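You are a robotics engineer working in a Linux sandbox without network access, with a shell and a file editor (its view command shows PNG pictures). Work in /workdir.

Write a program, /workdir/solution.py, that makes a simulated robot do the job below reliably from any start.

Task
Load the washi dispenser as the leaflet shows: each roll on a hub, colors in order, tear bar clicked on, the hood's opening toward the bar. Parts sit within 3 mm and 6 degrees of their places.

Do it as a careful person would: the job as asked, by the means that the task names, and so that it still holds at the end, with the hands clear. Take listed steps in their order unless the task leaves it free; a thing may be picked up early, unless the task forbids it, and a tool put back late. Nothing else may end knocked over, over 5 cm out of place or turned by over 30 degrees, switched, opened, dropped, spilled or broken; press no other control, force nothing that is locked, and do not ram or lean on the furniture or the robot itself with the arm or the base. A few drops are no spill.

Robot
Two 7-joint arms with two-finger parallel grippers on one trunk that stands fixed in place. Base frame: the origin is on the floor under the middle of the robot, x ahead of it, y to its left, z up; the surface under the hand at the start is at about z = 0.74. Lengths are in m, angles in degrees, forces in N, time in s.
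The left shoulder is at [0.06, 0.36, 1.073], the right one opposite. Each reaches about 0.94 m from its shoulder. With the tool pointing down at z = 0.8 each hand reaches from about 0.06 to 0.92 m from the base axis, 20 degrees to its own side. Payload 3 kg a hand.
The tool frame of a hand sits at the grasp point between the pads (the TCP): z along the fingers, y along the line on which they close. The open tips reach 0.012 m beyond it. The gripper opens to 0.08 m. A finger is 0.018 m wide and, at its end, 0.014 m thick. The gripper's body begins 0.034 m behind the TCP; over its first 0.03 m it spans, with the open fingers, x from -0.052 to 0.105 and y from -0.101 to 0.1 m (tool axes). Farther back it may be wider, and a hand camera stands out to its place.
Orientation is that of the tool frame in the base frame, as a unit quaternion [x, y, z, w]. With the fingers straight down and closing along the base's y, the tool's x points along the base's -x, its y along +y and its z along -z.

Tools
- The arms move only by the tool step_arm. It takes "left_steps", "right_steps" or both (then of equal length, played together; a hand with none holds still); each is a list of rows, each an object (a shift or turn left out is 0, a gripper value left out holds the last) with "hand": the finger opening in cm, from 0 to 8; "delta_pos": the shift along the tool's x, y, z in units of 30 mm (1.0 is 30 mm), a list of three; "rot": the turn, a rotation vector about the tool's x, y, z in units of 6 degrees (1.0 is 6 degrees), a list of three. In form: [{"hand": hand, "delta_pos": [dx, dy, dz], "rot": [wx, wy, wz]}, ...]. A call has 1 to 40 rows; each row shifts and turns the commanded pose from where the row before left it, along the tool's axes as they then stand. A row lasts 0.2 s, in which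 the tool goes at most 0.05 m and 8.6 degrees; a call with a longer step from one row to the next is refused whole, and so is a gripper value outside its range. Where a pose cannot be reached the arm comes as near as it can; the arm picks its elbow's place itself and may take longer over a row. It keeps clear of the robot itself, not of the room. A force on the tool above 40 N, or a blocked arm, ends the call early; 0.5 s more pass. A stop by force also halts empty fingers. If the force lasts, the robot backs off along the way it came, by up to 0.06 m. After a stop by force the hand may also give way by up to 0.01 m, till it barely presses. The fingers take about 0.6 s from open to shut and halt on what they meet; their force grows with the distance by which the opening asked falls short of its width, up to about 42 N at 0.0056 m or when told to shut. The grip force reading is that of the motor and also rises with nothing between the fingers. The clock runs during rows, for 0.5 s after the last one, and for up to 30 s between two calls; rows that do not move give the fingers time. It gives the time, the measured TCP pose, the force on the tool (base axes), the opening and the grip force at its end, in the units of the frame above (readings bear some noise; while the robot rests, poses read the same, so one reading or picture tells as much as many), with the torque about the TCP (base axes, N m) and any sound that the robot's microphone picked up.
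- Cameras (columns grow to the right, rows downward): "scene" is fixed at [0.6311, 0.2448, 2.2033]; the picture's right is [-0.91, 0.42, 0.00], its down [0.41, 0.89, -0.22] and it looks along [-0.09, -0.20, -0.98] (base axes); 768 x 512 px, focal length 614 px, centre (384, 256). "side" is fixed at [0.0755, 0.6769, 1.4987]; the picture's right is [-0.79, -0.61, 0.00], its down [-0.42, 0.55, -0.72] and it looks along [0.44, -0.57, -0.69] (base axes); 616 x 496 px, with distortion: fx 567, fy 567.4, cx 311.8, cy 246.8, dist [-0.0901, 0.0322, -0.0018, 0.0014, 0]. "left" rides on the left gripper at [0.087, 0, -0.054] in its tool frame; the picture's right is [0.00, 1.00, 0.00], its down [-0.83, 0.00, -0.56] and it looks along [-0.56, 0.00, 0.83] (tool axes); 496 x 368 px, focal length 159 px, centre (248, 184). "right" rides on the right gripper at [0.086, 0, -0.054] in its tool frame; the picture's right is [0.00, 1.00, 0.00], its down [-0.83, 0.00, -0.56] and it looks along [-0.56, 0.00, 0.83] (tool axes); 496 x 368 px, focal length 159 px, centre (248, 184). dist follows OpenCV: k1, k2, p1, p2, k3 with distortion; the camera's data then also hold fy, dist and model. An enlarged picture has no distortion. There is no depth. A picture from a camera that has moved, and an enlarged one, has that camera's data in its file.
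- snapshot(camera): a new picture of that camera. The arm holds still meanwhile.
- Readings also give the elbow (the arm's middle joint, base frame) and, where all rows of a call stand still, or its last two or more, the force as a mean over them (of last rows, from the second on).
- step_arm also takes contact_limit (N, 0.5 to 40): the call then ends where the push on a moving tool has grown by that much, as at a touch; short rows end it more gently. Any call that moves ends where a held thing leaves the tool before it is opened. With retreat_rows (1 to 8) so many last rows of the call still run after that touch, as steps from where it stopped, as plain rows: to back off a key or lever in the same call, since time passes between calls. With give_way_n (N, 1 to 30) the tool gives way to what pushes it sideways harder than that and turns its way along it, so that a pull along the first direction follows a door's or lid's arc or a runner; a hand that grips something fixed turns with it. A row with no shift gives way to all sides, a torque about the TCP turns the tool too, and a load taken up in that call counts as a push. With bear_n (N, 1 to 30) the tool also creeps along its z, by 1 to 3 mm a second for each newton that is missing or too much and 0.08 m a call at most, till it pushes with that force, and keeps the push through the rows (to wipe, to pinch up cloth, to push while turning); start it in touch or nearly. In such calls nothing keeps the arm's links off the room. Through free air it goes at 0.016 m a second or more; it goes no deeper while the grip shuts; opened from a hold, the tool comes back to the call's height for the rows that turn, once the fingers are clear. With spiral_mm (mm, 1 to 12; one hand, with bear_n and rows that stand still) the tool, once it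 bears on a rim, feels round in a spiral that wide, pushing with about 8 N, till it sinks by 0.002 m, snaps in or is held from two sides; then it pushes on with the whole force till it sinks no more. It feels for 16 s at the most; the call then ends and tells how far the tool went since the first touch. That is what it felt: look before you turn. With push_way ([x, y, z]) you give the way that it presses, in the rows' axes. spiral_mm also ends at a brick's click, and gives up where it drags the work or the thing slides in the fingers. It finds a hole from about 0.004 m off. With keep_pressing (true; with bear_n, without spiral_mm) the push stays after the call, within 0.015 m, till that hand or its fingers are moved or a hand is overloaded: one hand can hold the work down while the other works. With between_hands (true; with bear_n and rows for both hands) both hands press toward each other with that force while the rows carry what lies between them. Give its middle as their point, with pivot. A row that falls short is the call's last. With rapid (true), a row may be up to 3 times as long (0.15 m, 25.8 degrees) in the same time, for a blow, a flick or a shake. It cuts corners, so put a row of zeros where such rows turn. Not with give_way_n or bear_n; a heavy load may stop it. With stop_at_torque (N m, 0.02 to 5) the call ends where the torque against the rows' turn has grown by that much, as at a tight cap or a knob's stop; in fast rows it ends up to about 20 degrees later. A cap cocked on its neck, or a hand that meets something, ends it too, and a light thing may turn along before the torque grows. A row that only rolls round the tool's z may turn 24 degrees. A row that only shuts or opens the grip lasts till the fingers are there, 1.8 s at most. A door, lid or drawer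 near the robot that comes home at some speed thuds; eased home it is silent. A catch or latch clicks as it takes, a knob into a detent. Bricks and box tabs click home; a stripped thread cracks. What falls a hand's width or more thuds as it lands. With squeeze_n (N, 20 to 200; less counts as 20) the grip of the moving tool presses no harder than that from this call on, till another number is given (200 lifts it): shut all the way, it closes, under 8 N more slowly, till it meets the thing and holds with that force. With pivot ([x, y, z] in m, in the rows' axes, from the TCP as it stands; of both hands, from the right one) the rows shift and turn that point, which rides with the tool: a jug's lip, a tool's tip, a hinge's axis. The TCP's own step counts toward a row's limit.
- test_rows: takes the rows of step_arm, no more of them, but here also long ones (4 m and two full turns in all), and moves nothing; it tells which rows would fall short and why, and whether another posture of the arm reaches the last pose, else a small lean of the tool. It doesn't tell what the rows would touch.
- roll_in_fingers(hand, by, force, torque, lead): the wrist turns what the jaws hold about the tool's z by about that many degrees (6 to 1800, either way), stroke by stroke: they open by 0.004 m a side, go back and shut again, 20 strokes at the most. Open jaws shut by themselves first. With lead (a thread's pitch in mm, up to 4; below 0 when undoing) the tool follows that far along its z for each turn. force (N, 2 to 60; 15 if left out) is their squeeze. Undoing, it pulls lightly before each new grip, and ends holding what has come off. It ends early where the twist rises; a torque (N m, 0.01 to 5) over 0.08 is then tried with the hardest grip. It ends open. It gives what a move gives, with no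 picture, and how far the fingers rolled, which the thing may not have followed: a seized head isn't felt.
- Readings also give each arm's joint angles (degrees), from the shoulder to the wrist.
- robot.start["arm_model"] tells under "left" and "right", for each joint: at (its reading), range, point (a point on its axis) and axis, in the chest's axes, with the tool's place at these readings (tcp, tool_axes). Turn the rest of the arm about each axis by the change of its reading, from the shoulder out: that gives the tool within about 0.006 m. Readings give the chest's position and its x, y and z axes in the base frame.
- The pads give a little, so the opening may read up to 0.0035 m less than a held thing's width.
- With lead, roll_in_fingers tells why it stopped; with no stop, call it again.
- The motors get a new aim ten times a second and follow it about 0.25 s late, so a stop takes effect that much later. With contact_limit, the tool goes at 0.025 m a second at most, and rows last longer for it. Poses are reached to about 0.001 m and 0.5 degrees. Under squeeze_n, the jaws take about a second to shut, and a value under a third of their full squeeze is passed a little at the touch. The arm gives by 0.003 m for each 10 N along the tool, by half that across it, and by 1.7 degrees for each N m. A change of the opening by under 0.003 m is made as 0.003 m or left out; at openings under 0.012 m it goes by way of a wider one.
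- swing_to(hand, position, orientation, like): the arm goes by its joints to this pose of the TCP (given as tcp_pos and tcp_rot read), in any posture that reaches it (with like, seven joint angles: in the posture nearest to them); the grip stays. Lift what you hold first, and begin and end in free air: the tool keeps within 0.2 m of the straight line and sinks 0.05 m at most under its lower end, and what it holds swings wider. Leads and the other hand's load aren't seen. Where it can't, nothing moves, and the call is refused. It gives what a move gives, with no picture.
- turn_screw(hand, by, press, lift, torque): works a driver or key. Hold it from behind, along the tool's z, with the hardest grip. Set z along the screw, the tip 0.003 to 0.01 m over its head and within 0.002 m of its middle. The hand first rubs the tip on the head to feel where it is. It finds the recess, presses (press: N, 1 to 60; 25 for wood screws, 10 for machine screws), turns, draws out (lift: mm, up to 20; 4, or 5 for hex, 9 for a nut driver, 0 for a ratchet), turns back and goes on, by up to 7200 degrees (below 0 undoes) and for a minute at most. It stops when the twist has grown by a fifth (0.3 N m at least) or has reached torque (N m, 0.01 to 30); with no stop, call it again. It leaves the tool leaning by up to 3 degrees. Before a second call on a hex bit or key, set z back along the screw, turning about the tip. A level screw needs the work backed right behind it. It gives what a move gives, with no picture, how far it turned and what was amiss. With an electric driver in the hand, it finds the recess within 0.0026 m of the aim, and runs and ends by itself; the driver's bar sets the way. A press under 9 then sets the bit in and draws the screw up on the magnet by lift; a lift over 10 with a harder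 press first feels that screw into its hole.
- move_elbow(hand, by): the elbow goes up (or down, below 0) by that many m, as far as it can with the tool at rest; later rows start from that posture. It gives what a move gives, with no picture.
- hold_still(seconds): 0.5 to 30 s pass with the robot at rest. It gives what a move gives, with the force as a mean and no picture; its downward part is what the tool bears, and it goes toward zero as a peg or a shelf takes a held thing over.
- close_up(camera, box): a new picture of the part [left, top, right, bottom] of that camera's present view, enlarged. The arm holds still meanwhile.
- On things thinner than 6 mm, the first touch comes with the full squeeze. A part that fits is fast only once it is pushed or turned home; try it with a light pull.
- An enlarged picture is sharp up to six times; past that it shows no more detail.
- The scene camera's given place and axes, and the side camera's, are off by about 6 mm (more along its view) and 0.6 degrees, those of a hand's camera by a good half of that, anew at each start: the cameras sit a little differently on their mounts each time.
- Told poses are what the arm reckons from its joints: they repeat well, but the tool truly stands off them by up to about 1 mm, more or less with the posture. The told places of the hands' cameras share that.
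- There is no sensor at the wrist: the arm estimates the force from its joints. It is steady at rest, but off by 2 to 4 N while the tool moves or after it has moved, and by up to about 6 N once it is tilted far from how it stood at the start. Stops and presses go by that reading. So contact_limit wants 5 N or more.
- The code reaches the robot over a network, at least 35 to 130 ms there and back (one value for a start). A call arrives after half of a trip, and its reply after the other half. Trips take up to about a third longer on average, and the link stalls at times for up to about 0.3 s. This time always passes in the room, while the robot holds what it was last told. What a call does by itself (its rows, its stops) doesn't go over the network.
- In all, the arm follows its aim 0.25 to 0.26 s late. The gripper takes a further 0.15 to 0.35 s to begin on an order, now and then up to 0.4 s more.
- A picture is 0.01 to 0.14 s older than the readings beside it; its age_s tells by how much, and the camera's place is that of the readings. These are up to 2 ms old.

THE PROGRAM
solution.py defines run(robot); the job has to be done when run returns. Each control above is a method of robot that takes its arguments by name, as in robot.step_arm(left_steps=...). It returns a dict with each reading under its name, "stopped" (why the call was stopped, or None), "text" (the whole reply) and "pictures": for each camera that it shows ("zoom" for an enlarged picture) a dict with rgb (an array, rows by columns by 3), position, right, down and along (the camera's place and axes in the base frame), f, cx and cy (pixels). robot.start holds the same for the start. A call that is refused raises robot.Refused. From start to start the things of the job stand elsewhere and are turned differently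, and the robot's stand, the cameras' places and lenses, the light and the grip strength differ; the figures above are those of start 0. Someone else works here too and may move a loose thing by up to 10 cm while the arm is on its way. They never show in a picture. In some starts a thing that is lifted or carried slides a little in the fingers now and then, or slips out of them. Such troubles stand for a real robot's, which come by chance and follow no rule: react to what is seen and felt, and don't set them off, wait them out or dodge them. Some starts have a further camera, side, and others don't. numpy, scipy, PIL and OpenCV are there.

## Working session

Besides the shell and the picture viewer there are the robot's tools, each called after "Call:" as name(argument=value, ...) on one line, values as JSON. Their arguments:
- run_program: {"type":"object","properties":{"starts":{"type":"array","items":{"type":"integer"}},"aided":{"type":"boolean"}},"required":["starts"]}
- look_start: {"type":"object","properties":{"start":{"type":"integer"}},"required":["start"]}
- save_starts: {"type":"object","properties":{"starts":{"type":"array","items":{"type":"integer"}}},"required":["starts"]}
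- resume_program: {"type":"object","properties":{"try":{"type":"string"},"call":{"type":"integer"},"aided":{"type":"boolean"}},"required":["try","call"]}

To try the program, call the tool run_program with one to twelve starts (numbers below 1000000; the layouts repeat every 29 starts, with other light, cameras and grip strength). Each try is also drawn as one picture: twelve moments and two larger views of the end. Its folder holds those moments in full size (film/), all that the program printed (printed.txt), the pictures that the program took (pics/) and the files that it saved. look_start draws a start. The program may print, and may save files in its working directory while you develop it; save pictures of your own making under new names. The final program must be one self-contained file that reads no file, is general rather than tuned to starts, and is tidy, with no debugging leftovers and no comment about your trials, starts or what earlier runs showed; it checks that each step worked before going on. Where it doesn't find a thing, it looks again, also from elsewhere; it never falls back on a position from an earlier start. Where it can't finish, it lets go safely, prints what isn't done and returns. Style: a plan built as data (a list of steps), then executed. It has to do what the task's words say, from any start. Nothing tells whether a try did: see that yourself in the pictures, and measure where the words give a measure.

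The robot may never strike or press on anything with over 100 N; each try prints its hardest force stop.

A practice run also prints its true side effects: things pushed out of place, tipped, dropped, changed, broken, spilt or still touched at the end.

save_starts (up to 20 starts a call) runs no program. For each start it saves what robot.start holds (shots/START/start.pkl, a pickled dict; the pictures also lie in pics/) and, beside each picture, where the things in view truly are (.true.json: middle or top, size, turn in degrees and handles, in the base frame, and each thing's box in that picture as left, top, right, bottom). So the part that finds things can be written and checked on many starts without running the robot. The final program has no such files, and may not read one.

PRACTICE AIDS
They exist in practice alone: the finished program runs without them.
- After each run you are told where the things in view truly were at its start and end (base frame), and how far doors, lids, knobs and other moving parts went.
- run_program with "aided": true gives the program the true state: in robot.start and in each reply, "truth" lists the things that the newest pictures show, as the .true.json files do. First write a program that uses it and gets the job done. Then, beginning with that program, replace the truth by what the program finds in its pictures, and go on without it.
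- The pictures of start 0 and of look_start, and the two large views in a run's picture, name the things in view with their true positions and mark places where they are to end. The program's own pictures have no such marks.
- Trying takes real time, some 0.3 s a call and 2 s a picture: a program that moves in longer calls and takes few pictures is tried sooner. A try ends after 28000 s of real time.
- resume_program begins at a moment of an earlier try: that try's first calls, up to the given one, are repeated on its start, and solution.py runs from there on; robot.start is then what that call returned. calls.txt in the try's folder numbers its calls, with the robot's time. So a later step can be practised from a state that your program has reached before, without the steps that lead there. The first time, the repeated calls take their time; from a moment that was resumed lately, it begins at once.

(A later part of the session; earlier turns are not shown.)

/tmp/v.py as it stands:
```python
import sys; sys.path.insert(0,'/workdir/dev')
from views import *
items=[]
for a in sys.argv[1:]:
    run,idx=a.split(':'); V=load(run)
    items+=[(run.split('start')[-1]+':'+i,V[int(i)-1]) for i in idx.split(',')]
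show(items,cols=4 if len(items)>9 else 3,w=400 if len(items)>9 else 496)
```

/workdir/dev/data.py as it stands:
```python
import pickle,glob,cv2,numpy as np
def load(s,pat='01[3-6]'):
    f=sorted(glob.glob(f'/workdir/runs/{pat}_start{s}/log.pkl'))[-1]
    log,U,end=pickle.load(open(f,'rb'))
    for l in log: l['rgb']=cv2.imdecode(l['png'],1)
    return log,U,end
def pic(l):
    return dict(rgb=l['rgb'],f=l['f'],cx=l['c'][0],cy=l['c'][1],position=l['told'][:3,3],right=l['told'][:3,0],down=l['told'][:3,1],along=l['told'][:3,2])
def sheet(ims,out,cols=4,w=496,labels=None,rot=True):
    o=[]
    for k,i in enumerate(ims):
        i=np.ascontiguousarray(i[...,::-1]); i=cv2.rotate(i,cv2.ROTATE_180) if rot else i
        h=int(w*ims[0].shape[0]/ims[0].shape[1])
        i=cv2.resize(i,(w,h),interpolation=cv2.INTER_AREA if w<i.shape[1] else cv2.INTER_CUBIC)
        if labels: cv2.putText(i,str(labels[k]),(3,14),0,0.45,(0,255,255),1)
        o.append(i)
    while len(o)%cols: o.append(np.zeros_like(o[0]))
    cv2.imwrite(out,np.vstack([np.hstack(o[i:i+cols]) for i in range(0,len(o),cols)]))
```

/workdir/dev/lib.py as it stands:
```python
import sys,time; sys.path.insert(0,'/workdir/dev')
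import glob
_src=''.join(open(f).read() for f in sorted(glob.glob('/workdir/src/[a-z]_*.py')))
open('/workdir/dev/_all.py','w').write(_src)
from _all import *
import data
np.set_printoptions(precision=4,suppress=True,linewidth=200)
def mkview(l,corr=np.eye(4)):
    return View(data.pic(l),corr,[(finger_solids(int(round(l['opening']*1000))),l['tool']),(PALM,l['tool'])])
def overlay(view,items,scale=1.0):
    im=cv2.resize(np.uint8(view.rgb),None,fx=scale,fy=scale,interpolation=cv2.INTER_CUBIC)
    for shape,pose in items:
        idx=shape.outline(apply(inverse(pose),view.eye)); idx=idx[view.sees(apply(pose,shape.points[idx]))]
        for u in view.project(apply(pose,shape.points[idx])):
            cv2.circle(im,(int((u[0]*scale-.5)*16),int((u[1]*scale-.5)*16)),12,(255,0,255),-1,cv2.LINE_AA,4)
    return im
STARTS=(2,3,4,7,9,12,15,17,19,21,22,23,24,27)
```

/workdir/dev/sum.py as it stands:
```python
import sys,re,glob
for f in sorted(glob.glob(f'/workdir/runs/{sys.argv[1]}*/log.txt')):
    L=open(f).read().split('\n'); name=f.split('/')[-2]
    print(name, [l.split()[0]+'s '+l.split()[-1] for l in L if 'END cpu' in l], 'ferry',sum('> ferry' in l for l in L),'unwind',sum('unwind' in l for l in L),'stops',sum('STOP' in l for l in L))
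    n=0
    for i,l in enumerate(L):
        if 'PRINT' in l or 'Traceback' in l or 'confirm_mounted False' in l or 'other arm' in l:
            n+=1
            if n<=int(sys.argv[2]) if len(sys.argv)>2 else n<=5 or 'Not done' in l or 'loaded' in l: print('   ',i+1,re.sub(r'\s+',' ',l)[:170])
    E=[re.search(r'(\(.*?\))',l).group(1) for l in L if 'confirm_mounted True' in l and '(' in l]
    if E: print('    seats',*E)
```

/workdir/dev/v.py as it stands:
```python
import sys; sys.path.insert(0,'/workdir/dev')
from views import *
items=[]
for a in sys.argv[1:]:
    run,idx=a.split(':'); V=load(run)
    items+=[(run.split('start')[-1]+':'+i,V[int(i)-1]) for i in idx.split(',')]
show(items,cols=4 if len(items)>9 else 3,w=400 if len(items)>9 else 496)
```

Call:
run_program(starts=[55,84,58,59,62,63,64,65,66,67,68,69], aided=true)

```text
start 55: the program ran to its end; ended at 862 s after 635 calls; force stops 0; side effects: none; picture: runs/024_start55/film.png
truly, at the start (base frame, m): dispenser base middle [0.651, 0.083, 0.773], turned 15.0 degrees; tape hub middle [0.788, 0.008, 0.763], turned -1.0 degrees; wide washi roll middle [0.716, 0.321, 0.757], turned -125.0 degrees; tape hub middle [0.833, -0.23, 0.763], turned -86.0 degrees; wide washi roll middle [0.82, 0.227, 0.757], turned -96.0 degrees; tape hub middle [0.655, -0.2, 0.763], turned -92.0 degrees; wide washi roll middle [0.582, 0.436, 0.754], turned -17.0 degrees; tape hub middle [0.753, -0.067, 0.763], turned -71.0 degrees; wide washi roll middle [0.538, 0.209, 0.753], turned -147.0 degrees; tape hub middle [0.717, -0.221, 0.763], turned 116.0 degrees; wide washi roll middle [0.556, 0.309, 0.757], turned 88.0 degrees; dispenser hood middle [0.839, 0.372, 0.781], turned -91.0 degrees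; tear bar middle [0.722, -0.313, 0.755], turned -26.0 degrees; dispenser board middle [0.707, 0.049, 0.749], turned -89.0 degrees
truly, at the end (base frame, m): dispenser base middle [0.651, 0.084, 0.773], turned 15.0 degrees; tape hub middle [0.712, 0.109, 0.789], turned 105.0 degrees; wide washi roll middle [0.587, 0.074, 0.788], turned -75.0 degrees; tape hub middle [0.649, 0.092, 0.789], turned -74.0 degrees; wide washi roll middle [0.618, 0.083, 0.788], turned 105.0 degrees; tape hub middle [0.618, 0.083, 0.789], turned 105.0 degrees; wide washi roll middle [0.649, 0.092, 0.788], turned 106.0 degrees; tape hub middle [0.586, 0.074, 0.789], turned 105.0 degrees; wide washi roll middle [0.682, 0.101, 0.788], turned 105.0 degrees; tape hub middle [0.681, 0.1, 0.789], turned -75.0 degrees; wide washi roll middle [0.713, 0.109, 0.788], turned 105.0 degrees; dispenser hood middle [0.649, 0.091, 0.797], turned 15.0 degrees; tear bar middle [0.661, 0.048, 0.781], turned -165.0 degrees; burnisher middle [0.585, -0.64, 0.752], turned -86.0 degrees; caddy middle [0.735, -0.68, 0.757], turned -90.0 degrees
The dispenser is loaded.

start 84: the program ran to its end; ended at 831 s after 644 calls; force stops 0; side effects: none; picture: runs/024_start84/film.png
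truly, at the start (base frame, m): dispenser base middle [0.651, 0.083, 0.773], turned 15.0 degrees; tape hub middle [0.788, 0.008, 0.763], turned -1.0 degrees; wide washi roll middle [0.716, 0.32, 0.757], turned -125.0 degrees; tape hub middle [0.833, -0.23, 0.763], turned -86.0 degrees; wide washi roll middle [0.82, 0.227, 0.757], turned -96.0 degrees; tape hub middle [0.655, -0.2, 0.763], turned -92.0 degrees; wide washi roll middle [0.583, 0.436, 0.754], turned -17.0 degrees; tape hub middle [0.753, -0.067, 0.763], turned -71.0 degrees; wide washi roll middle [0.538, 0.208, 0.753], turned -147.0 degrees; tape hub middle [0.717, -0.221, 0.763], turned 116.0 degrees; wide washi roll middle [0.556, 0.309, 0.757], turned 88.0 degrees; dispenser hood middle [0.839, 0.372, 0.781], turned -91.0 degrees; tear bar middle [0.722, -0.314, 0.755], turned -26.0 degrees; dispenser board middle [0.707, 0.049, 0.749], turned -89.0 degrees
truly, at the end (base frame, m): dispenser base middle [0.651, 0.083, 0.773], turned 15.0 degrees; tape hub middle [0.712, 0.108, 0.789], turned 106.0 degrees; wide washi roll middle [0.587, 0.075, 0.788], turned 105.0 degrees; tape hub middle [0.649, 0.091, 0.789], turned -75.0 degrees; wide washi roll middle [0.619, 0.083, 0.788], turned 105.0 degrees; tape hub middle [0.618, 0.083, 0.789], turned -75.0 degrees; wide washi roll middle [0.649, 0.091, 0.788], turned 105.0 degrees; tape hub middle [0.587, 0.075, 0.789], turned -75.0 degrees; wide washi roll middle [0.681, 0.1, 0.788], turned 105.0 degrees; tape hub middle [0.681, 0.1, 0.789], turned 105.0 degrees; wide washi roll middle [0.712, 0.108, 0.788], turned 106.0 degrees; dispenser hood middle [0.65, 0.092, 0.797], turned 15.0 degrees; tear bar middle [0.661, 0.047, 0.781], turned -165.0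 degrees; burnisher middle [0.585, -0.64, 0.752], turned -86.0 degrees; caddy middle [0.735, -0.68, 0.757], turned -90.0 degrees
The dispenser is loaded.

start 58: the program ran to its end; ended at 780 s after 582 calls; force stops 0; side effects: none; picture: runs/024_start58/film.png
truly, at the start (base frame, m): dispenser base middle [0.509, 0.015, 0.773], turned 153.0 degrees; tape hub middle [0.518, 0.221, 0.763], turned 37.0 degrees; wide washi roll middle [0.453, 0.153, 0.757], turned 3.0 degrees; tape hub middle [0.429, -0.326, 0.763], turned -22.0 degrees; wide washi roll middle [0.443, 0.322, 0.757], turned -46.0 degrees; tape hub middle [0.655, -0.189, 0.763], turned 115.0 degrees; wide washi roll middle [0.664, 0.243, 0.757], turned 114.0 degrees; tape hub middle [0.55, -0.106, 0.763], turned -123.0 degrees; wide washi roll middle [0.421, 0.399, 0.757], turned 2.0 degrees; tape hub middle [0.487, -0.342, 0.754], turned 74.0 degrees; wide washi roll middle [0.487, 0.433, 0.756], turned 12.0 degrees; dispenser hood middle [0.704, 0.358, 0.783], turned 16.0 degrees; tear bar middle [0.609, -0.287, 0.755], turned 174.0 degrees; dispenser board middle [0.553, 0.049, 0.749], turned -89.0 degrees; dispenser leaflet middle [0.864, 0.051, 0.873], turned -87.0 degrees; burnisher middle [0.435, -0.64, 0.752], turned -86.0 degrees
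truly, at the end (base frame, m): dispenser base middle [0.509, 0.016, 0.773], turned 153.0 degrees; tape hub middle [0.534, -0.005, 0.789], turned -117.0 degrees; wide washi roll middle [0.562, -0.021, 0.788], turned -117.0 degrees; tape hub middle [0.476, 0.024, 0.789], turned -117.0 degrees; wide washi roll middle [0.534, -0.005, 0.788], turned 63.0 degrees; tape hub middle [0.563, -0.021, 0.789], turned 63.0 degrees; wide washi roll middle [0.504, 0.009, 0.788], turned 63.0 degrees; tape hub middle [0.505, 0.009, 0.789], turned -117.0 degrees; wide washi roll middle [0.475, 0.024, 0.788], turned 63.0 degrees; tape hub middle [0.447, 0.039, 0.789], turned -117.0 degrees; wide washi roll middle [0.447, 0.039, 0.788], turned 63.0 degrees; dispenser hood middle [0.504, 0.009, 0.797], turned 153.0 degrees; tear bar middle [0.526, 0.049, 0.781], turned 153.0 degrees; caddy middle [0.585, -0.68, 0.757], turned -90.0 degrees; burnisher middle [0.435, -0.64, 0.752], turned -86.0 degrees
The dispenser is loaded.

start 59: the program ran to its end; ended at 838 s after 599 calls; force stops 0; side effects: none; picture: runs/024_start59/film.png
truly, at the start (base frame, m): dispenser base middle [0.484, 0.036, 0.773], turned 175.0 degrees; tape hub middle [0.634, 0.075, 0.763], turned -39.0 degrees; wide washi roll middle [0.507, 0.232, 0.757], turned -70.0 degrees; tape hub middle [0.533, -0.265, 0.763], turned -103.0 degrees; wide washi roll middle [0.372, 0.358, 0.757], turned -94.0 degrees; tape hub middle [0.37, -0.345, 0.754], turned -54.0 degrees; wide washi roll middle [0.667, 0.178, 0.753], turned 81.0 degrees; tape hub middle [0.633, -0.005, 0.763], turned 53.0 degrees; wide washi roll middle [0.488, 0.408, 0.757], turned -68.0 degrees; tape hub middle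 [0.399, -0.295, 0.763], turned 79.0 degrees; wide washi roll middle [0.342, 0.217, 0.755], turned -48.0 degrees; dispenser hood middle [0.59, 0.295, 0.785], turned -90.0 degrees; tear bar middle [0.605, -0.218, 0.76], turned -85.0 degrees; dispenser board middle [0.5, 0.05, 0.749], turned -90.0 degrees; dispenser leaflet middle [0.809, 0.037, 0.873], turned -88.0 degrees
truly, at the end (base frame, m): dispenser base middle [0.484, 0.037, 0.773], turned 175.0 degrees; tape hub middle [0.516, 0.026, 0.789], turned 85.0 degrees; wide washi roll middle [0.548, 0.023, 0.788], turned 85.0 degrees; tape hub middle [0.484, 0.029, 0.789], turned 85.0 degrees; wide washi roll middle [0.516, 0.026, 0.788], turned -95.0 degrees; tape hub middle [0.419, 0.034, 0.789], turned 85.0 degrees; wide washi roll middle [0.483, 0.029, 0.788], turned 85.0 degrees; tape hub middle [0.548, 0.023, 0.789], turned -95.0 degrees; wide washi roll middle [0.45, 0.032, 0.788], turned -95.0 degrees; tape hub middle [0.451, 0.032, 0.789], turned -95.0 degrees; wide washi roll middle [0.418, 0.034, 0.788], turned 85.0 degrees; dispenser hood middle [0.484, 0.029, 0.797], turned 175.0 degrees; tear bar middle [0.487, 0.074, 0.781], turned -5.0 degrees; caddy middle [0.535, -0.68, 0.757], turned -90.0 degrees; burnisher middle [0.385, -0.64, 0.752], turned -86.0 degrees
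The dispenser is loaded.

start 62: the program ran to its end; ended at 804 s after 605 calls; force stops 0; side effects: none; picture: runs/024_start62/film.png
truly, at the start (base frame, m): dispenser base middle [0.568, -0.021, 0.773], turned -90.0 degrees; tape hub middle [0.654, -0.138, 0.763], turned 179.0 degrees; wide washi roll middle [0.471, -0.094, 0.757], turned -37.0 degrees; tape hub middle [0.515, -0.381, 0.763], turned 6.0 degrees; wide washi roll middle [0.393, 0.294, 0.754], turned 172.0 degrees; tape hub middle [0.455, -0.311, 0.763], turned -23.0 degrees; wide washi roll middle [0.566, 0.297, 0.757], turned -59.0 degrees; tape hub middle [0.555, -0.189, 0.763], turned 94.0 degrees; wide washi roll middle [0.472, 0.349, 0.757], turned 82.0 degrees; tape hub middle [0.581, -0.386, 0.763], turned 16.0 degrees; wide washi roll middle [0.666, 0.0, 0.757], turned -144.0 degrees; dispenser hood middle [0.678, 0.312, 0.784], turned -79.0 degrees; tear bar middle [0.579, -0.32, 0.762], turned -14.0 degrees; dispenser board middle [0.556, -0.021, 0.749], turned -90.0 degrees; burnisher middle [0.435, -0.69, 0.752], turned -86.0 degrees
truly, at the end (base frame, m): dispenser base middle [0.57, -0.021, 0.773], turned -91.0 degrees; tape hub middle [0.578, 0.011, 0.789], turned 179.0 degrees; wide washi roll middle [0.578, 0.043, 0.788], turned -1.0 degrees; tape hub middle [0.577, -0.053, 0.789], turned 179.0 degrees; wide washi roll middle [0.578, 0.011, 0.788], turned -1.0 degrees; tape hub middle [0.577, -0.087, 0.789], turned -1.0 degrees; wide washi roll middle [0.578, -0.022, 0.788], turned 179.0 degrees; tape hub middle [0.578, 0.043, 0.789], turned 179.0 degrees; wide washi roll middle [0.577, -0.054, 0.788], turned 179.0 degrees; tape hub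 middle [0.578, -0.022, 0.789], turned 179.0 degrees; wide washi roll middle [0.577, -0.086, 0.788], turned 179.0 degrees; dispenser hood middle [0.577, -0.021, 0.797], turned -91.0 degrees; tear bar middle [0.533, -0.02, 0.781], turned -91.0 degrees; caddy middle [0.585, -0.73, 0.757], turned -90.0 degrees; burnisher middle [0.435, -0.69, 0.752], turned -86.0 degrees
The dispenser is loaded.

start 63: the program ran to its end; ended at 867 s after 643 calls; force stops 0; side effects: none; picture: runs/024_start63/film.png
truly, at the start (base frame, m): dispenser base middle [0.606, 0.162, 0.773], turned 103.0 degrees; tape hub middle [0.478, 0.105, 0.763], turned -46.0 degrees; wide washi roll middle [0.441, 0.348, 0.755], turned 10.0 degrees; tape hub middle [0.731, -0.127, 0.763], turned 95.0 degrees; wide washi roll middle [0.763, 0.2, 0.754], turned 2.0 degrees; tape hub middle [0.481, -0.296, 0.754], turned 103.0 degrees; wide washi roll middle [0.484, 0.18, 0.757], turned -18.0 degrees; tape hub middle [0.487, -0.113, 0.763], turned -12.0 degrees; wide washi roll middle [0.562, 0.354, 0.757], turned -171.0 degrees; tape hub middle [0.581, -0.257, 0.763], turned -132.0 degrees; wide washi roll middle [0.571, 0.443, 0.757], turned 104.0 degrees; dispenser hood middle [0.716, 0.386, 0.785], turned 59.0 degrees; tear bar middle [0.68, -0.145, 0.763], turned -90.0 degrees; dispenser board middle [0.6, 0.1, 0.749], turned -90.0 degrees; dispenser leaflet middle [0.916, 0.115, 0.873], turned -89.0 degrees; burnisher middle [0.485, -0.59, 0.752], turned -86.0 degrees
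truly, at the end (base frame, m): dispenser base middle [0.608, 0.163, 0.773], turned 101.0 degrees; tape hub middle [0.613, 0.098, 0.789], turned 12.0 degrees; wide washi roll middle [0.613, 0.099, 0.788], turned 12.0 degrees; tape hub middle [0.607, 0.13, 0.789], turned -169.0 degrees; wide washi roll middle [0.607, 0.13, 0.788], turned 12.0 degrees; tape hub middle [0.594, 0.194, 0.789], turned -169.0 degrees; wide washi roll middle [0.599, 0.161, 0.788], turned -169.0 degrees; tape hub middle [0.588, 0.225, 0.789], turned -169.0 degrees; wide washi roll middle [0.594, 0.194, 0.788], turned -169.0 degrees; tape hub middle [0.6, 0.161, 0.789], turned 11.0 degrees; wide washi roll middle [0.588, 0.225, 0.788], turned -169.0 degrees; dispenser hood middle [0.6, 0.161, 0.797], turned 101.0 degrees; tear bar middle [0.644, 0.171, 0.781], turned -79.0 degrees; burnisher middle [0.485, -0.59, 0.752], turned -86.0 degrees; caddy middle [0.635, -0.63, 0.757], turned -90.0 degrees
The dispenser is loaded.

start 64: the program ran to its end; ended at 804 s after 598 calls; force stops 0; side effects: none; picture: runs/024_start64/film.png
truly, at the start (base frame, m): dispenser base middle [0.615, 0.025, 0.773], turned -79.0 degrees; tape hub middle [0.674, -0.193, 0.763], turned -172.0 degrees; wide washi roll middle [0.456, -0.11, 0.757], turned 20.0 degrees; tape hub middle [0.519, -0.393, 0.763], turned 13.0 degrees; wide washi roll middle [0.456, 0.196, 0.757], turned -46.0 degrees; tape hub middle [0.482, -0.291, 0.763], turned -29.0 degrees; wide washi roll middle [0.465, 0.014, 0.757], turned -52.0 degrees; tape hub middle [0.598, -0.183, 0.763], turned -27.0 degrees; wide washi roll middle [0.579, 0.349, 0.757], turned -24.0 degrees; tape hub middle [0.462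, -0.238, 0.763], turned 165.0 degrees; wide washi roll middle [0.499, 0.331, 0.757], turned -131.0 degrees; dispenser hood middle [0.668, 0.232, 0.785], turned -89.0 degrees; tear bar middle [0.643, -0.322, 0.762], turned -122.0 degrees; dispenser board middle [0.581, -0.014, 0.749], turned -89.0 degrees
truly, at the end (base frame, m): dispenser base middle [0.615, 0.025, 0.773], turned -79.0 degrees; tape hub middle [0.635, -0.038, 0.789], turned -169.0 degrees; wide washi roll middle [0.624, 0.026, 0.788], turned -169.0 degrees; tape hub middle [0.617, 0.058, 0.789], turned -169.0 degrees; wide washi roll middle [0.63, -0.006, 0.788], turned 11.0 degrees; tape hub middle [0.624, 0.027, 0.789], turned -169.0 degrees; wide washi roll middle [0.635, -0.038, 0.788], turned 11.0 degrees; tape hub middle [0.61, 0.089, 0.789], turned 11.0 degrees; wide washi roll middle [0.61, 0.089, 0.788], turned 11.0 degrees; tape hub middle [0.629, -0.006, 0.789], turned 11.0 degrees; wide washi roll middle [0.617, 0.058, 0.788], turned 11.0 degrees; dispenser hood middle [0.623, 0.026, 0.797], turned -79.0 degrees; tear bar middle [0.579, 0.018, 0.781], turned -79.0 degrees; burnisher middle [0.485, -0.69, 0.752], turned -86.0 degrees; caddy middle [0.635, -0.73, 0.757], turned -90.0 degrees
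put a hub into roll 1: the hub is not where it was
The dispenser is loaded.

start 65: the program ran to its end; ended at 768 s after 581 calls; force stops 0; side effects: none; picture: runs/024_start65/film.png
truly, at the start (base frame, m): dispenser base middle [0.56, 0.027, 0.773], turned 130.0 degrees; tape hub middle [0.491, -0.197, 0.763], turned -157.0 degrees; wide washi roll middle [0.705, 0.011, 0.757], turned 25.0 degrees; tape hub middle [0.504, -0.395, 0.755], turned 6.0 degrees; wide washi roll middle [0.517, 0.246, 0.757], turned 11.0 degrees; tape hub middle [0.647, -0.308, 0.763], turned 126.0 degrees; wide washi roll middle [0.548, 0.388, 0.757], turned 97.0 degrees; tape hub middle [0.598, -0.125, 0.763], turned 26.0 degrees; wide washi roll middle [0.604, 0.203, 0.757], turned 161.0 degrees; tape hub middle [0.53, -0.272, 0.763], turned -63.0 degrees; wide washi roll middle [0.458, 0.35, 0.754], turned 116.0 degrees; dispenser hood middle [0.736, 0.334, 0.784], turned -21.0 degrees; tear bar middle [0.698, -0.235, 0.763], turned -90.0 degrees; dispenser board middle [0.62, 0.01, 0.749], turned -90.0 degrees
truly, at the end (base frame, m): dispenser base middle [0.559, 0.025, 0.773], turned 129.0 degrees; tape hub middle [0.593, -0.03, 0.789], turned 39.0 degrees; wide washi roll middle [0.593, -0.03, 0.788], turned 39.0 degrees; tape hub middle [0.511, 0.071, 0.789], turned 39.0 degrees; wide washi roll middle [0.573, -0.004, 0.788], turned 39.0 degrees; tape hub middle [0.573, -0.005, 0.789], turned 39.0 degrees; wide washi roll middle [0.552, 0.021, 0.788], turned -141.0 degrees; tape hub middle [0.552, 0.02, 0.789], turned 39.0 degrees; wide washi roll middle [0.532, 0.046, 0.788], turned 39.0 degrees; tape hub middle [0.532, 0.046,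 0.789], turned -141.0 degrees; wide washi roll middle [0.511, 0.071, 0.788], turned 39.0 degrees; dispenser hood middle [0.553, 0.021, 0.797], turned 129.0 degrees; tear bar middle [0.588, 0.049, 0.781], turned -51.0 degrees; burnisher middle [0.485, -0.69, 0.752], turned -86.0 degrees; caddy middle [0.635, -0.73, 0.757], turned -90.0 degrees
The dispenser is loaded.

start 66: the program ran to its end; ended at 990 s after 691 calls; force stops 0; side effects: none; picture: runs/024_start66/film.png
truly, at the start (base frame, m): dispenser base middle [0.515, -0.168, 0.773], turned -170.0 degrees; tape hub middle [0.765, -0.278, 0.754], turned 3.0 degrees; wide washi roll middle [0.611, 0.058, 0.757], turned -117.0 degrees; tape hub middle [0.542, -0.479, 0.763], turned -163.0 degrees; wide washi roll middle [0.469, -0.017, 0.757], turned -54.0 degrees; tape hub middle [0.517, -0.371, 0.763], turned 135.0 degrees; wide washi roll middle [0.455, 0.127, 0.757], turned 12.0 degrees; tape hub middle [0.453, -0.339, 0.763], turned 99.0 degrees; wide washi roll middle [0.725, -0.024, 0.757], turned -175.0 degrees; tape hub middle [0.621, -0.472, 0.763], turned 82.0 degrees; wide washi roll middle [0.438, 0.261, 0.754], turned -88.0 degrees; dispenser hood middle [0.567, 0.303, 0.782], turned -174.0 degrees; tear bar middle [0.678, -0.384, 0.763], turned 81.0 degrees; dispenser board middle [0.6, -0.1, 0.749], turned -90.0 degrees; burnisher middle [0.485, -0.79, 0.752], turned -86.0 degrees
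truly, at the end (base frame, m): dispenser base middle [0.515, -0.168, 0.773], turned -170.0 degrees; tape hub middle [0.451, -0.187, 0.789], turned -80.0 degrees; wide washi roll middle [0.58, -0.165, 0.788], turned -80.0 degrees; tape hub middle [0.548, -0.171, 0.789], turned 100.0 degrees; wide washi roll middle [0.547, -0.171, 0.788], turned 100.0 degrees; tape hub middle [0.516, -0.177, 0.789], turned -80.0 degrees; wide washi roll middle [0.515, -0.177, 0.788], turned -80.0 degrees; tape hub middle [0.483, -0.182, 0.789], turned 100.0 degrees; wide washi roll middle [0.483, -0.182, 0.788], turned -80.0 degrees; tape hub middle [0.58, -0.165, 0.789], turned -80.0 degrees; wide washi roll middle [0.451, -0.187, 0.788], turned 100.0 degrees; dispenser hood middle [0.516, -0.176, 0.797], turned -170.0 degrees; tear bar middle [0.509, -0.132, 0.781], turned -170.0 degrees; burnisher middle [0.485, -0.79, 0.752], turned -86.0 degrees; caddy middle [0.635, -0.83, 0.757], turned -90.0 degrees
put a hub into roll 4: the left arm did not get where it was sent (stopped in row 16 (left hand): the held thing left the tool; th
empty the hands: the hub is not where it was
The dispenser is loaded.

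start 67: the program ran to its end; ended at 27 s after 24 calls; force stops 0; side effects: none; picture: runs/024_start67/film.png
truly, at the start (base frame, m): dispenser base middle [0.399, 0.012, 0.773], turned -90.0 degrees; tape hub middle [0.242, -0.273, 0.763], turned -115.0 degrees; wide washi roll middle [0.544, 0.039, 0.755], turned -84.0 degrees; tape hub middle [0.356, -0.32, 0.763], turned 157.0 degrees; wide washi roll middle [0.515, -0.082, 0.757], turned -142.0 degrees; tape hub middle [0.526, -0.27, 0.763], turned -156.0 degrees; wide washi roll middle [0.401, 0.305, 0.757], turned -52.0 degrees; tape hub middle [0.251, 0.004, 0.763], turned 80.0 degrees; wide washi roll middle [0.281, 0.086, 0.757], turned -138.0 degrees; tape hub middle [0.312, -0.257, 0.763], turned 146.0 degrees; wide washi roll middle [0.253, 0.346, 0.757], turned 75.0 degrees; dispenser hood middle [0.437, 0.188, 0.785], turned -7.0 degrees; tear bar middle [0.468, -0.232, 0.763], turned -90.0 degrees; dispenser leaflet middle [0.698, 0.018, 0.873], turned -91.0 degrees; dispenser board middle [0.387, 0.012, 0.749], turned -90.0 degrees
truly, at the end (base frame, m): dispenser base middle [0.399, 0.012, 0.773], turned -90.0 degrees; tape hub middle [0.242, -0.273, 0.763], turned -115.0 degrees; wide washi roll middle [0.544, 0.039, 0.755], turned -84.0 degrees; tape hub middle [0.356, -0.32, 0.763], turned 157.0 degrees; wide washi roll middle [0.515, -0.082, 0.757], turned -142.0 degrees; tape hub middle [0.526, -0.27, 0.763], turned -156.0 degrees; wide washi roll middle [0.401, 0.305, 0.757], turned -52.0 degrees; tape hub middle [0.251, 0.004, 0.763], turned 80.0 degrees; wide washi roll middle [0.281, 0.086, 0.757], turned -138.0 degrees; tape hub middle [0.312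, -0.257, 0.763], turned 146.0 degrees; wide washi roll middle [0.253, 0.346, 0.757], turned 75.0 degrees; dispenser hood middle [0.437, 0.188, 0.785], turned -7.0 degrees; tear bar middle [0.468, -0.232, 0.763], turned -90.0 degrees; caddy middle [0.435, -0.73, 0.757], turned -90.0 degrees
find the board: the board is not in sight
find the board: the board is not in sight
Not done: find the board; read the leaflet; calibrate the hand cameras; find the parts; put a hub into roll 1; hang roll 1 in its

start 68: the program ran to its end; ended at 780 s after 593 calls; force stops 0; side effects: none; picture: runs/024_start68/film.png
truly, at the start (base frame, m): dispenser base middle [0.624, 0.016, 0.773], turned 171.0 degrees; tape hub middle [0.569, -0.098, 0.763], turned -9.0 degrees; wide washi roll middle [0.452, 0.033, 0.757], turned -92.0 degrees; tape hub middle [0.498, -0.322, 0.763], turned 121.0 degrees; wide washi roll middle [0.479, 0.234, 0.757], turned -15.0 degrees; tape hub middle [0.578, -0.317, 0.763], turned -139.0 degrees; wide washi roll middle [0.557, 0.345, 0.757], turned -166.0 degrees; tape hub middle [0.452, 0.095, 0.763], turned 164.0 degrees; wide washi roll middle [0.602, 0.238, 0.757], turned -47.0 degrees; tape hub middle [0.615, -0.234, 0.763], turned -19.0 degrees; wide washi roll middle [0.628, 0.41, 0.757], turned 175.0 degrees; dispenser hood middle [0.689, 0.28, 0.785], turned -90.0 degrees; tear bar middle [0.739, -0.265, 0.755], turned -118.0 degrees; dispenser leaflet middle [0.894, 0.125, 0.873], turned -84.0 degrees; dispenser board middle [0.598, 0.036, 0.749], turned -90.0 degrees; burnisher middle [0.485, -0.64, 0.752], turned -86.0 degrees
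truly, at the end (base frame, m): dispenser base middle [0.624, 0.016, 0.773], turned 171.0 degrees; tape hub middle [0.623, 0.008, 0.789], turned -99.0 degrees; wide washi roll middle [0.623, 0.008, 0.788], turned 81.0 degrees; tape hub middle [0.558, 0.018, 0.789], turned 81.0 degrees; wide washi roll middle [0.59, 0.014, 0.788], turned -99.0 degrees; tape hub middle [0.59, 0.014, 0.789], turned 81.0 degrees; wide washi roll middle [0.558, 0.019, 0.788], turned -99.0 degrees; tape hub middle [0.686, -0.002, 0.789], turned 81.0 degrees; wide washi roll middle [0.686, -0.002, 0.788], turned -99.0 degrees; tape hub middle [0.654, 0.003, 0.789], turned -99.0 degrees; wide washi roll middle [0.654, 0.003, 0.788], turned 81.0 degrees; dispenser hood middle [0.623, 0.009, 0.797], turned 171.0 degrees; tear bar middle [0.63, 0.052, 0.781], turned -9.0 degrees; burnisher middle [0.485, -0.64, 0.752], turned -86.0 degrees; caddy middle [0.635, -0.68, 0.757], turned -90.0 degrees
The dispenser is loaded.

start 69: the program ran to its end; ended at 840 s after 639 calls; force stops 0; side effects: none; picture: runs/024_start69/film.png
truly, at the start (base frame, m): dispenser base middle [0.572, 0.011, 0.773], turned -89.0 degrees; tape hub middle [0.429, -0.159, 0.763], turned -109.0 degrees; wide washi roll middle [0.704, -0.01, 0.757], turned 2.0 degrees; tape hub middle [0.428, -0.37, 0.763], turned -54.0 degrees; wide washi roll middle [0.491, 0.365, 0.757], turned -169.0 degrees; tape hub middle [0.694, -0.289, 0.763], turned -27.0 degrees; wide washi roll middle [0.537, 0.249, 0.757], turned 23.0 degrees; tape hub middle [0.434, -0.015, 0.763], turned -176.0 degrees; wide washi roll middle [0.446, 0.057, 0.757], turned 39.0 degrees; tape hub middle [0.6, -0.252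, 0.763], turned 38.0 degrees; wide washi roll middle [0.675, 0.103, 0.757], turned 35.0 degrees; dispenser hood middle [0.707, 0.354, 0.783], turned 153.0 degrees; tear bar middle [0.645, -0.233, 0.763], turned -89.0 degrees; dispenser board middle [0.56, 0.01, 0.749], turned -89.0 degrees; dispenser leaflet middle [0.866, -0.015, 0.873], turned -85.0 degrees
truly, at the end (base frame, m): dispenser base middle [0.573, 0.011, 0.773], turned -89.0 degrees; tape hub middle [0.583, -0.053, 0.789], turned -179.0 degrees; wide washi roll middle [0.58, 0.075, 0.788], turned -179.0 degrees; tape hub middle [0.582, -0.022, 0.789], turned -179.0 degrees; wide washi roll middle [0.581, 0.043, 0.788], turned 1.0 degrees; tape hub middle [0.58, 0.075, 0.789], turned -179.0 degrees; wide washi roll middle [0.581, 0.011, 0.788], turned 1.0 degrees; tape hub middle [0.581, 0.012, 0.789], turned -179.0 degrees; wide washi roll middle [0.582, -0.022, 0.788], turned 1.0 degrees; tape hub middle [0.581, 0.044, 0.789], turned 1.0 degrees; wide washi roll middle [0.582, -0.054, 0.788], turned 1.0 degrees; dispenser hood middle [0.581, 0.01, 0.797], turned -89.0 degrees; tear bar middle [0.536, 0.01, 0.781], turned -89.0 degrees; caddy middle [0.585, -0.73, 0.757], turned -90.0 degrees; burnisher middle [0.435, -0.69, 0.752], turned -86.0 degrees
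The dispenser is loaded.
```

```bash
cd /workdir; cat runs/024_start67/log.txt | cut -c1-200 | head -20; python dev/v.py 024_start67:1,2,3,4,5,6; cp /tmp/s.png /tmp/a.png; grep -n read_leaflet runs/024_start6[48]/log.txt; python dev/v.py 024_start64:4 024_start68:4; python dev/sum.py 024 | cut -c1-220
```

```text
   10 c10  v6    PRINT find the board: the board is not in sight
   10 c10  v6    > withdraw
   20 c20  v12   PRINT find the board: the board is not in sight
   20 c20  v12   > withdraw
   24 c22  v12   travel l (0.551,0.599,1.049) yaw0 lean0 J(-8,1,-18,121,0,58,-26)
   27 c24  v12   travel r (0.551,-0.601,1.051) yaw0 lean0 J(-15,1,-11,120,0,58,-26)
   27 c24  v12   PRINT Not done: find the board; read the leaflet; calibrate the hand cameras; find the parts; put a hub into roll 1; hang roll 1 in its bay; put a hub into roll 2; hang roll 2 in its 
   27 c24  v12   END cpu 3
runs/024_start64/log.txt:3:    5 c8   v4    read_leaflet LEAFLET:0.30 (152,7,30,55,115)
runs/024_start68/log.txt:3:    5 c8   v4    read_leaflet LEAFLET:0.30 (149,7,28,55,111)
024_start55 ['862s 119'] ferry 5 unwind 26 stops 3
    360  862 c635 v121 PRINT The dispenser is loaded.
    seats (1.0,-0.3,-0.5) (0.4,-0.6,-0.5) (1.1,-0.2,-0.5) (0.8,0.5,-0.5) (1.3,-0.1,-0.5) (-0.1,-0.9,0.0)
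024_start58 ['780s 110'] ferry 3 unwind 5 stops 3
    314  780 c582 v115 PRINT The dispenser is loaded.
    seats (1.5,-0.2,-0.5) (0.7,-0.8,-0.5) (0.8,-1.0,-0.5) (0.9,-1.2,-0.5) (1.0,-1.4,-0.5) (1.3,0.3,0.0)
024_start59 ['838s 129'] ferry 4 unwind 4 stops 4
    333  838 c599 v121 PRINT The dispenser is loaded.
    seats (1.1,0.3,-0.5) (0.7,0.1,-0.5) (0.3,-0.1,-0.5) (0.9,-0.3,-0.5) (0.4,0.5,-0.5) (-0.7,-0.2,0.0)
024_start62 ['804s 117'] ferry 3 unwind 28 stops 1
    335  804 c605 v115 PRINT The dispenser is loaded.
    seats (1.1,-0.2,-0.5) (0.4,-0.8,-0.5) (0.9,-0.2,-0.5) (0.3,-0.6,-0.5) (-0.2,-0.1,-0.5) (-0.1,-1.2,0.0)
024_start63 ['867s 114'] ferry 4 unwind 20 stops 1
    353  867 c643 v120 PRINT The dispenser is loaded.
    seats (0.6,1.5,-0.5) (0.4,-0.8,-0.5) (-0.1,0.0,-0.5) (0.7,-1.0,-0.5) (-0.4,-0.4,-0.5) (-0.4,0.0,0.0)
024_start64 ['804s 129'] ferry 2 unwind 23 stops 1
    55  123 c91 v36 PRINT put a hub into roll 1: the hub is not where it was
    341  804 c598 v131 PRINT The dispenser is loaded.
    seats (1.3,-0.9,-0.5) (0.5,0.1,-0.5) (1.5,-0.3,-0.5) (1.5,-0.6,-0.5) (0.6,-0.6,-0.5) (0.5,-0.2,0.0)
024_start65 ['768s 111'] ferry 2 unwind 7 stops 3
    310  768 c581 v115 PRINT The dispenser is loaded.
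    seats (1.2,-0.3,-0.5) (1.8,-0.1,-0.5) (1.3,-0.2,-0.5) (2.2,-0.3,-0.5) (0.9,0.2,-0.5) (0.7,-1.0,0.0)
024_start66 ['990s 150'] ferry 1 unwind 49 stops 3
    167  454 c350 v106 PRINT put a hub into roll 4: the left arm did not get where it was sent (stopped in row 16 (left hand): the held thing left the tool; the commanded pose is
    177  463 c358 v107 PRINT empty the hands: the hub is not where it was
    382  990 c691 v160 PRINT The dispenser is loaded.
    seats (0.6,0.1,-0.5) (1.6,0.3,-0.5) (1.4,-0.3,-0.5) (1.4,0.0,-0.5) (1.2,-0.6,-0.5) (0.4,-0.1,0.0)
024_start67 ['27s 3'] ferry 0 unwind 0 stops 0
    1  10 c10 v6 PRINT find the board: the board is not in sight
    3  20 c20 v12 PRINT find the board: the board is not in sight
    7  27 c24 v12 PRINT Not done: find the board; read the leaflet; calibrate the hand cameras; find the parts; put a hub into roll 1; hang roll 1 in its bay; put a hub into ro
024_start68 ['780s 116'] ferry 3 unwind 7 stops 3
    314  780 c593 v117 PRINT The dispenser is loaded.
    seats (0.9,0.9,-0.5) (0.9,-0.1,-0.5) (0.7,0.0,-0.5) (1.7,-0.7,-0.5) (1.4,0.3,-0.5) (-0.1,-1.1,0.0)
024_start69 ['840s 171'] ferry 1 unwind 37 stops 1
    327  840 c639 v167 PRINT The dispenser is loaded.
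    seats (1.2,0.9,-0.5) (0.7,0.4,-0.5) (0.1,-0.2,-0.5) (0.6,1.2,-0.5) (0.1,0.7,-0.5) (1.1,-0.2,0.0)
024_start84 ['831s 121'] ferry 5 unwind 19 stops 1
    351  831 c644 v121 PRINT The dispenser is loaded.
    seats (1.2,0.6,-0.5) (1.4,-0.9,-0.5) (1.1,-0.2,-0.5) (0.8,0.5,-0.5) (0.3,0.2,-0.5) (1.4,0.8,0.0)
```

View /tmp/a.png

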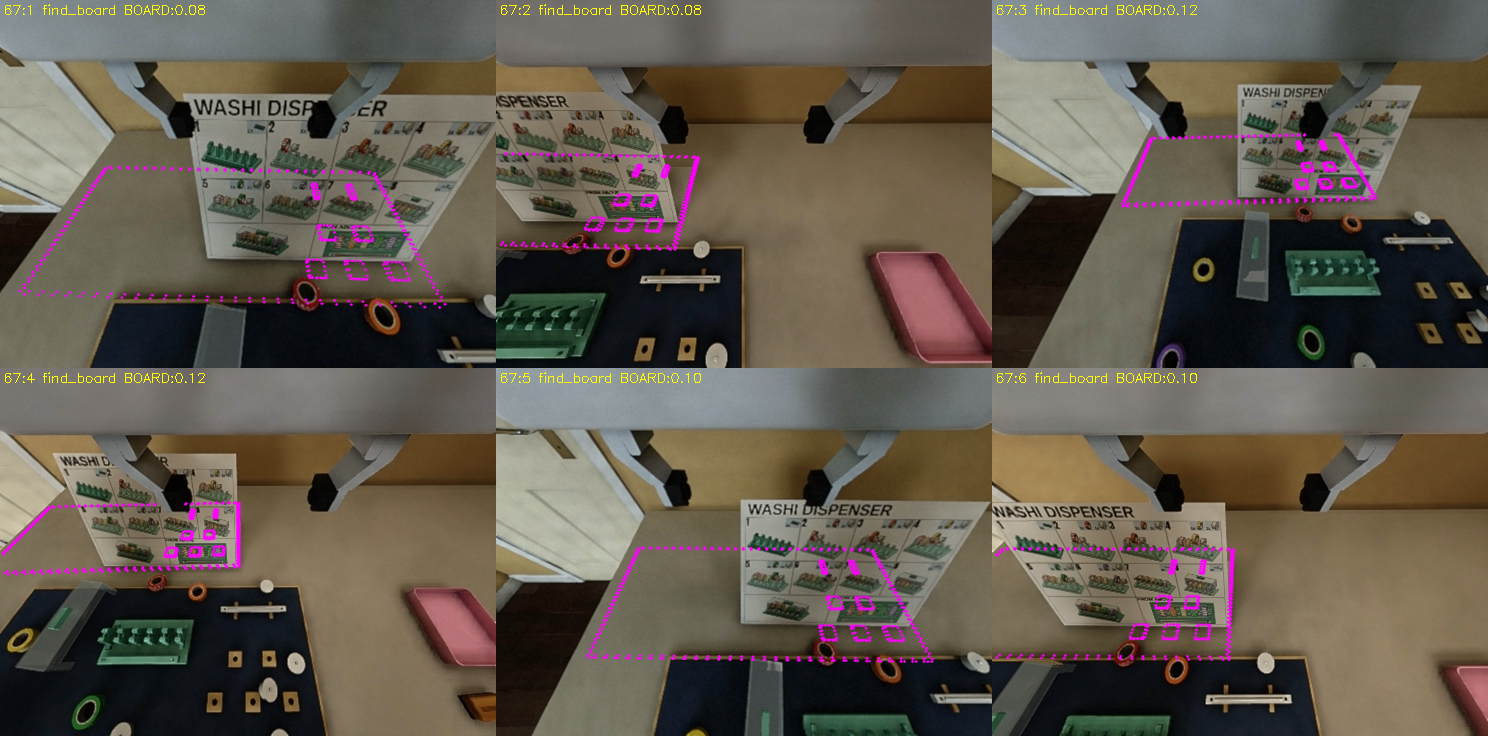

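View /tmp/s.png

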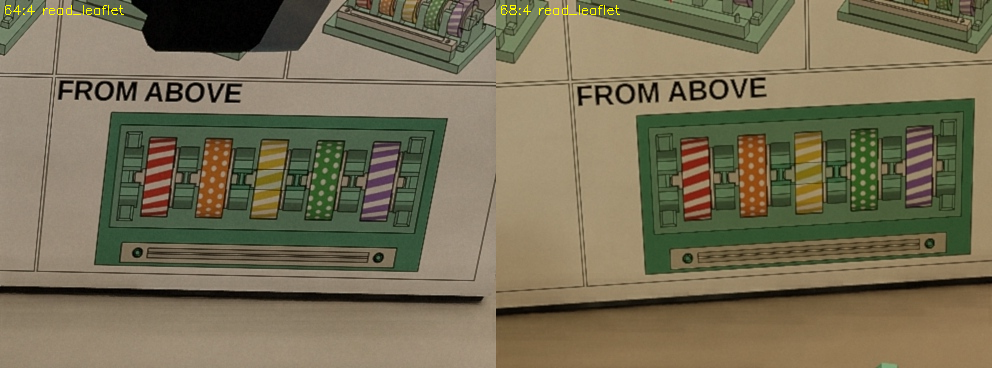

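```bash
cd /workdir; grep -H "read_leaflet LEAF" runs/0{1,2}*_start*/log.txt | sed -E 's/runs\///; s/\/log.txt: +[0-9]+ c[0-9]+ +v/ v/; s/read_leaflet LEAFLET://; s/ +/ /g' | paste - - - | column -t | cut -c1-200; python dev/v.py 024_start64:3 024_start68:3 024_start69:3; cat dev/views.py; ls shots | wc -l
```

```text
import sys; sys.path.insert(0,'/workdir/dev')
from lib import *
import lib,pickle,glob
def folder(run): 
    return sorted(glob.glob(f'/workdir/runs/{run}' if '_' in str(run) else f'/workdir/runs/*_start{run}'))[-1]
def load(run): return pickle.load(open(folder(run)+'/views.pkl','rb'))
def mk(r,skip=()):
    v=View(dict(r['cam'],rgb=cv2.imdecode(r['jpg'],1)),r['corr'],[(finger_solids(round(r['width']*1000)),r['tool']),(PALM,r['tool'])]+[(getattr(lib,n).solids,p) for n,p in r['blockers'] if n not in skip]); return v
def show(items,out='/tmp/s.png',cols=3,w=496,over=True):
    ims=[];lab=[]
    for tag,r in items:
        v=mk(r); F=r['fits']
        rolls=[k for k in F if k.startswith('ROLL')]
        keep=[k for k in F if k not in rolls or k==max(rolls,key=lambda k:F[k][1])]
        ims.append(overlay(v,[(getattr(lib,k),F[k][0]) for k in keep] if over else [],w/496)); lab.append(f"{tag} {r['who'][-1]} "+' '.join(f'{k}:{F[k][1]:.2f}' for k in keep))
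    data.sheet(ims,out,min(cols,len(ims)),w,lab)
if __name__=='__main__':
    V=load(sys.argv[1]); idx=[]
    for a in sys.argv[2:]:
        if a[0]=='-': continue
        idx+=list(range(int(a.split('-')[0]),int(a.split('-')[-1])+1))
    show([(i,V[i-1]) for i in idx],cols=2 if len(idx)<=4 else 3 if len(idx)<=9 else 4,w=744 if len(idx)<=4 else 496 if len(idx)<=9 else 400,over='-n' not in sys.argv)
29bash: column: command not found
```

View /tmp/s.png

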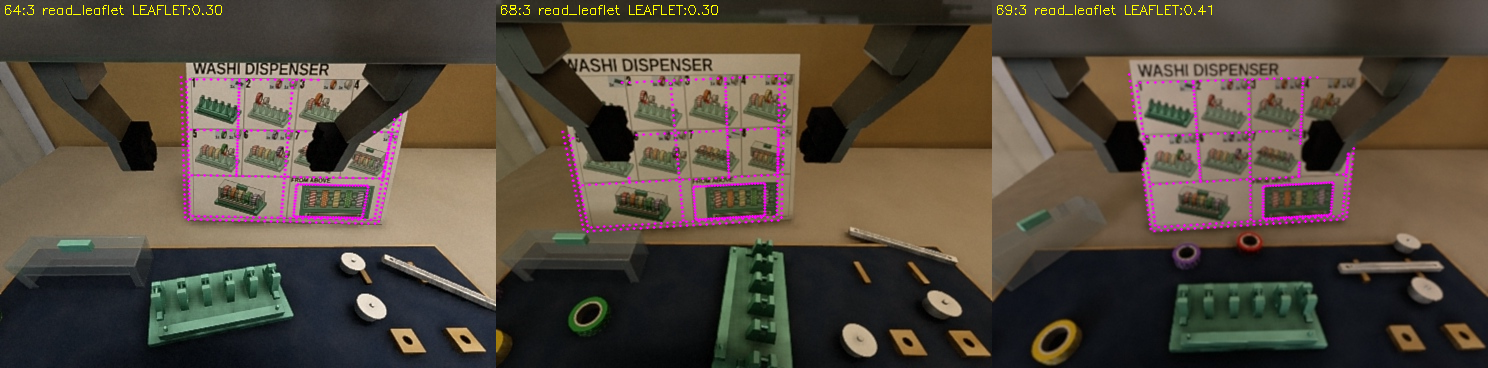

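```bash
cd /workdir; grep -H "read_leaflet LEAF" runs/0{1,2}*_start*/log.txt | sed -E 's/runs\///; s/_start/:/; s/\/log.txt: +[0-9]+ c[0-9]+ +v/ v/; s/read_leaflet LEAFLET://; s/ +/ /g' | paste - - - - | cut -c1-200; cat dev/lib.py | head -30
```

```text
015:4 v4 0.45 (8,30,56,119,-94)	017:0 v4 0.49 (6,28,55,119,-90)	017:12 v4 0.50 (7,30,56,116,-89)	017:17 v4 0.46 (6,29,55,113,-77)
017:19 v4 0.36 (4,29,56,127,-93)	017:3 v4 0.47 (6,29,56,123,-95)	017:9 v4 0.48 (6,31,56,116,-73)	018:12 v4 0.51 (7,30,55,114,-81)
018:17 v4 0.45 (7,29,55,112,-76)	018:2 v4 0.46 (6,28,54,113,-83)	018:25 v4 0.47 (6,29,55,115,-88)	018:3 v4 0.46 (6,28,56,123,-95)
018:7 v4 0.33 (2,30,58,120,-93)	019:1 v4 0.50 (6,28,53,114,-89)	019:10 v4 0.42 (8,30,56,115,-82)	019:12 v4 0.53 (6,30,55,115,-82)
019:17 v4 0.45 (6,29,55,113,-78)	019:25 v4 0.48 (6,29,55,113,-86)	019:5 v4 0.49 (6,28,54,114,-80)	019:6 v4 0.46 (7,30,54,111,-81)
019:8 v4 0.34 (-1,27,56,126,-101)	020:0 v4 0.49 (6,28,55,119,-89)	020:1 v4 0.51 (6,28,53,112,-87)	020:11 v4 0.42 (5,27,55,119,-87)
020:13 v4 0.44 (5,28,52,114,-74)	020:14 v4 0.46 (7,29,54,114,-87)	020:17 v4 0.45 (6,29,55,112,-75)	020:4 v4 0.36 (5,29,55,117,-87)
020:5 v4 0.49 (6,28,54,114,-79)	020:6 v4 0.46 (8,30,53,108,-77)	020:9 v4 0.47 (6,30,56,117,-73)	021:31 v4 0.47 (6,28,55,117,-81)
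021:32 v4 0.45 (6,28,56,121,-98)	021:36 v4 0.36 (5,30,56,113,-83)	021:44 v4 0.40 (8,31,55,115,-92)	021:45 v4 0.46 (7,31,56,114,-78)
021:47 v4 0.47 (9,29,54,109,-57)	021:48 v4 0.41 (6,30,55,116,-87)	021:49 v4 0.47 (6,29,55,117,-87)	021:50 v4 0.48 (1,27,55,116,-83)
021:51 v4 0.41 (7,30,54,112,-78)	021:52 v4 0.43 (5,26,56,120,-93)	021:9 v4 0.47 (6,30,57,118,-75)	022:37 v4 0.26 (2,28,56,122,-98)
022:38 v6 0.36 (5,26,56,118,-86)	022:39 v4 0.36 (7,28,54,112,-76)	022:53 v4 0.48 (6,30,54,116,-76)	022:55 v4 0.46 (7,29,54,113,-80)
022:56 v4 0.44 (6,29,57,123,-103)	022:57 v4 0.49 (9,31,55,112,-69)	022:60 v4 0.45 (5,26,54,118,-83)	022:61 v4 0.49 (7,30,56,115,-91)
022:73 v4 0.47 (8,28,53,119,-98)	022:79 v4 0.44 (1,27,56,122,-93)	022:81 v4 0.49 (7,31,56,114,-88)	023:51 v4 0.38 (7,30,54,112,-81)
023:61 v4 0.49 (7,30,55,116,-92)	024:55 v4 0.46 (6,29,54,114,-80)	024:58 v4 0.43 (4,27,56,120,-90)	024:59 v4 0.43 (8,30,56,113,-81)
024:62 v4 0.46 (7,30,55,116,-87)	024:63 v4 0.54 (7,30,56,116,-88)	024:64 v4 0.30 (152,7,30,55,115)	024:65 v4 0.44 (4,30,56,116,-82)
024:66 v4 0.29 (0,27,57,126,-103)	024:68 v4 0.30 (149,7,28,55,111)	024:69 v4 0.41 (4,27,55,119,-97)	024:84 v4 0.45 (8,30,55,116,-76)
import sys,time; sys.path.insert(0,'/workdir/dev')
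import glob
_src=''.join(open(f).read() for f in sorted(glob.glob('/workdir/src/[a-z]_*.py')))
open('/workdir/dev/_all.py','w').write(_src)
from _all import *
import data
np.set_printoptions(precision=4,suppress=True,linewidth=200)
def mkview(l,corr=np.eye(4)):
    return View(data.pic(l),corr,[(finger_solids(int(round(l['opening']*1000))),l['tool']),(PALM,l['tool'])])
def overlay(view,items,scale=1.0):
    im=cv2.resize(np.uint8(view.rgb),None,fx=scale,fy=scale,interpolation=cv2.INTER_CUBIC)
    for shape,pose in items:
        idx=shape.outline(apply(inverse(pose),view.eye)); idx=idx[view.sees(apply(pose,shape.points[idx]))]
        for u in view.project(apply(pose,shape.points[idx])):
            cv2.circle(im,(int((u[0]*scale-.5)*16),int((u[1]*scale-.5)*16)),12,(255,0,255),-1,cv2.LINE_AA,4)
    return im
STARTS=(2,3,4,7,9,12,15,17,19,21,22,23,24,27)
```

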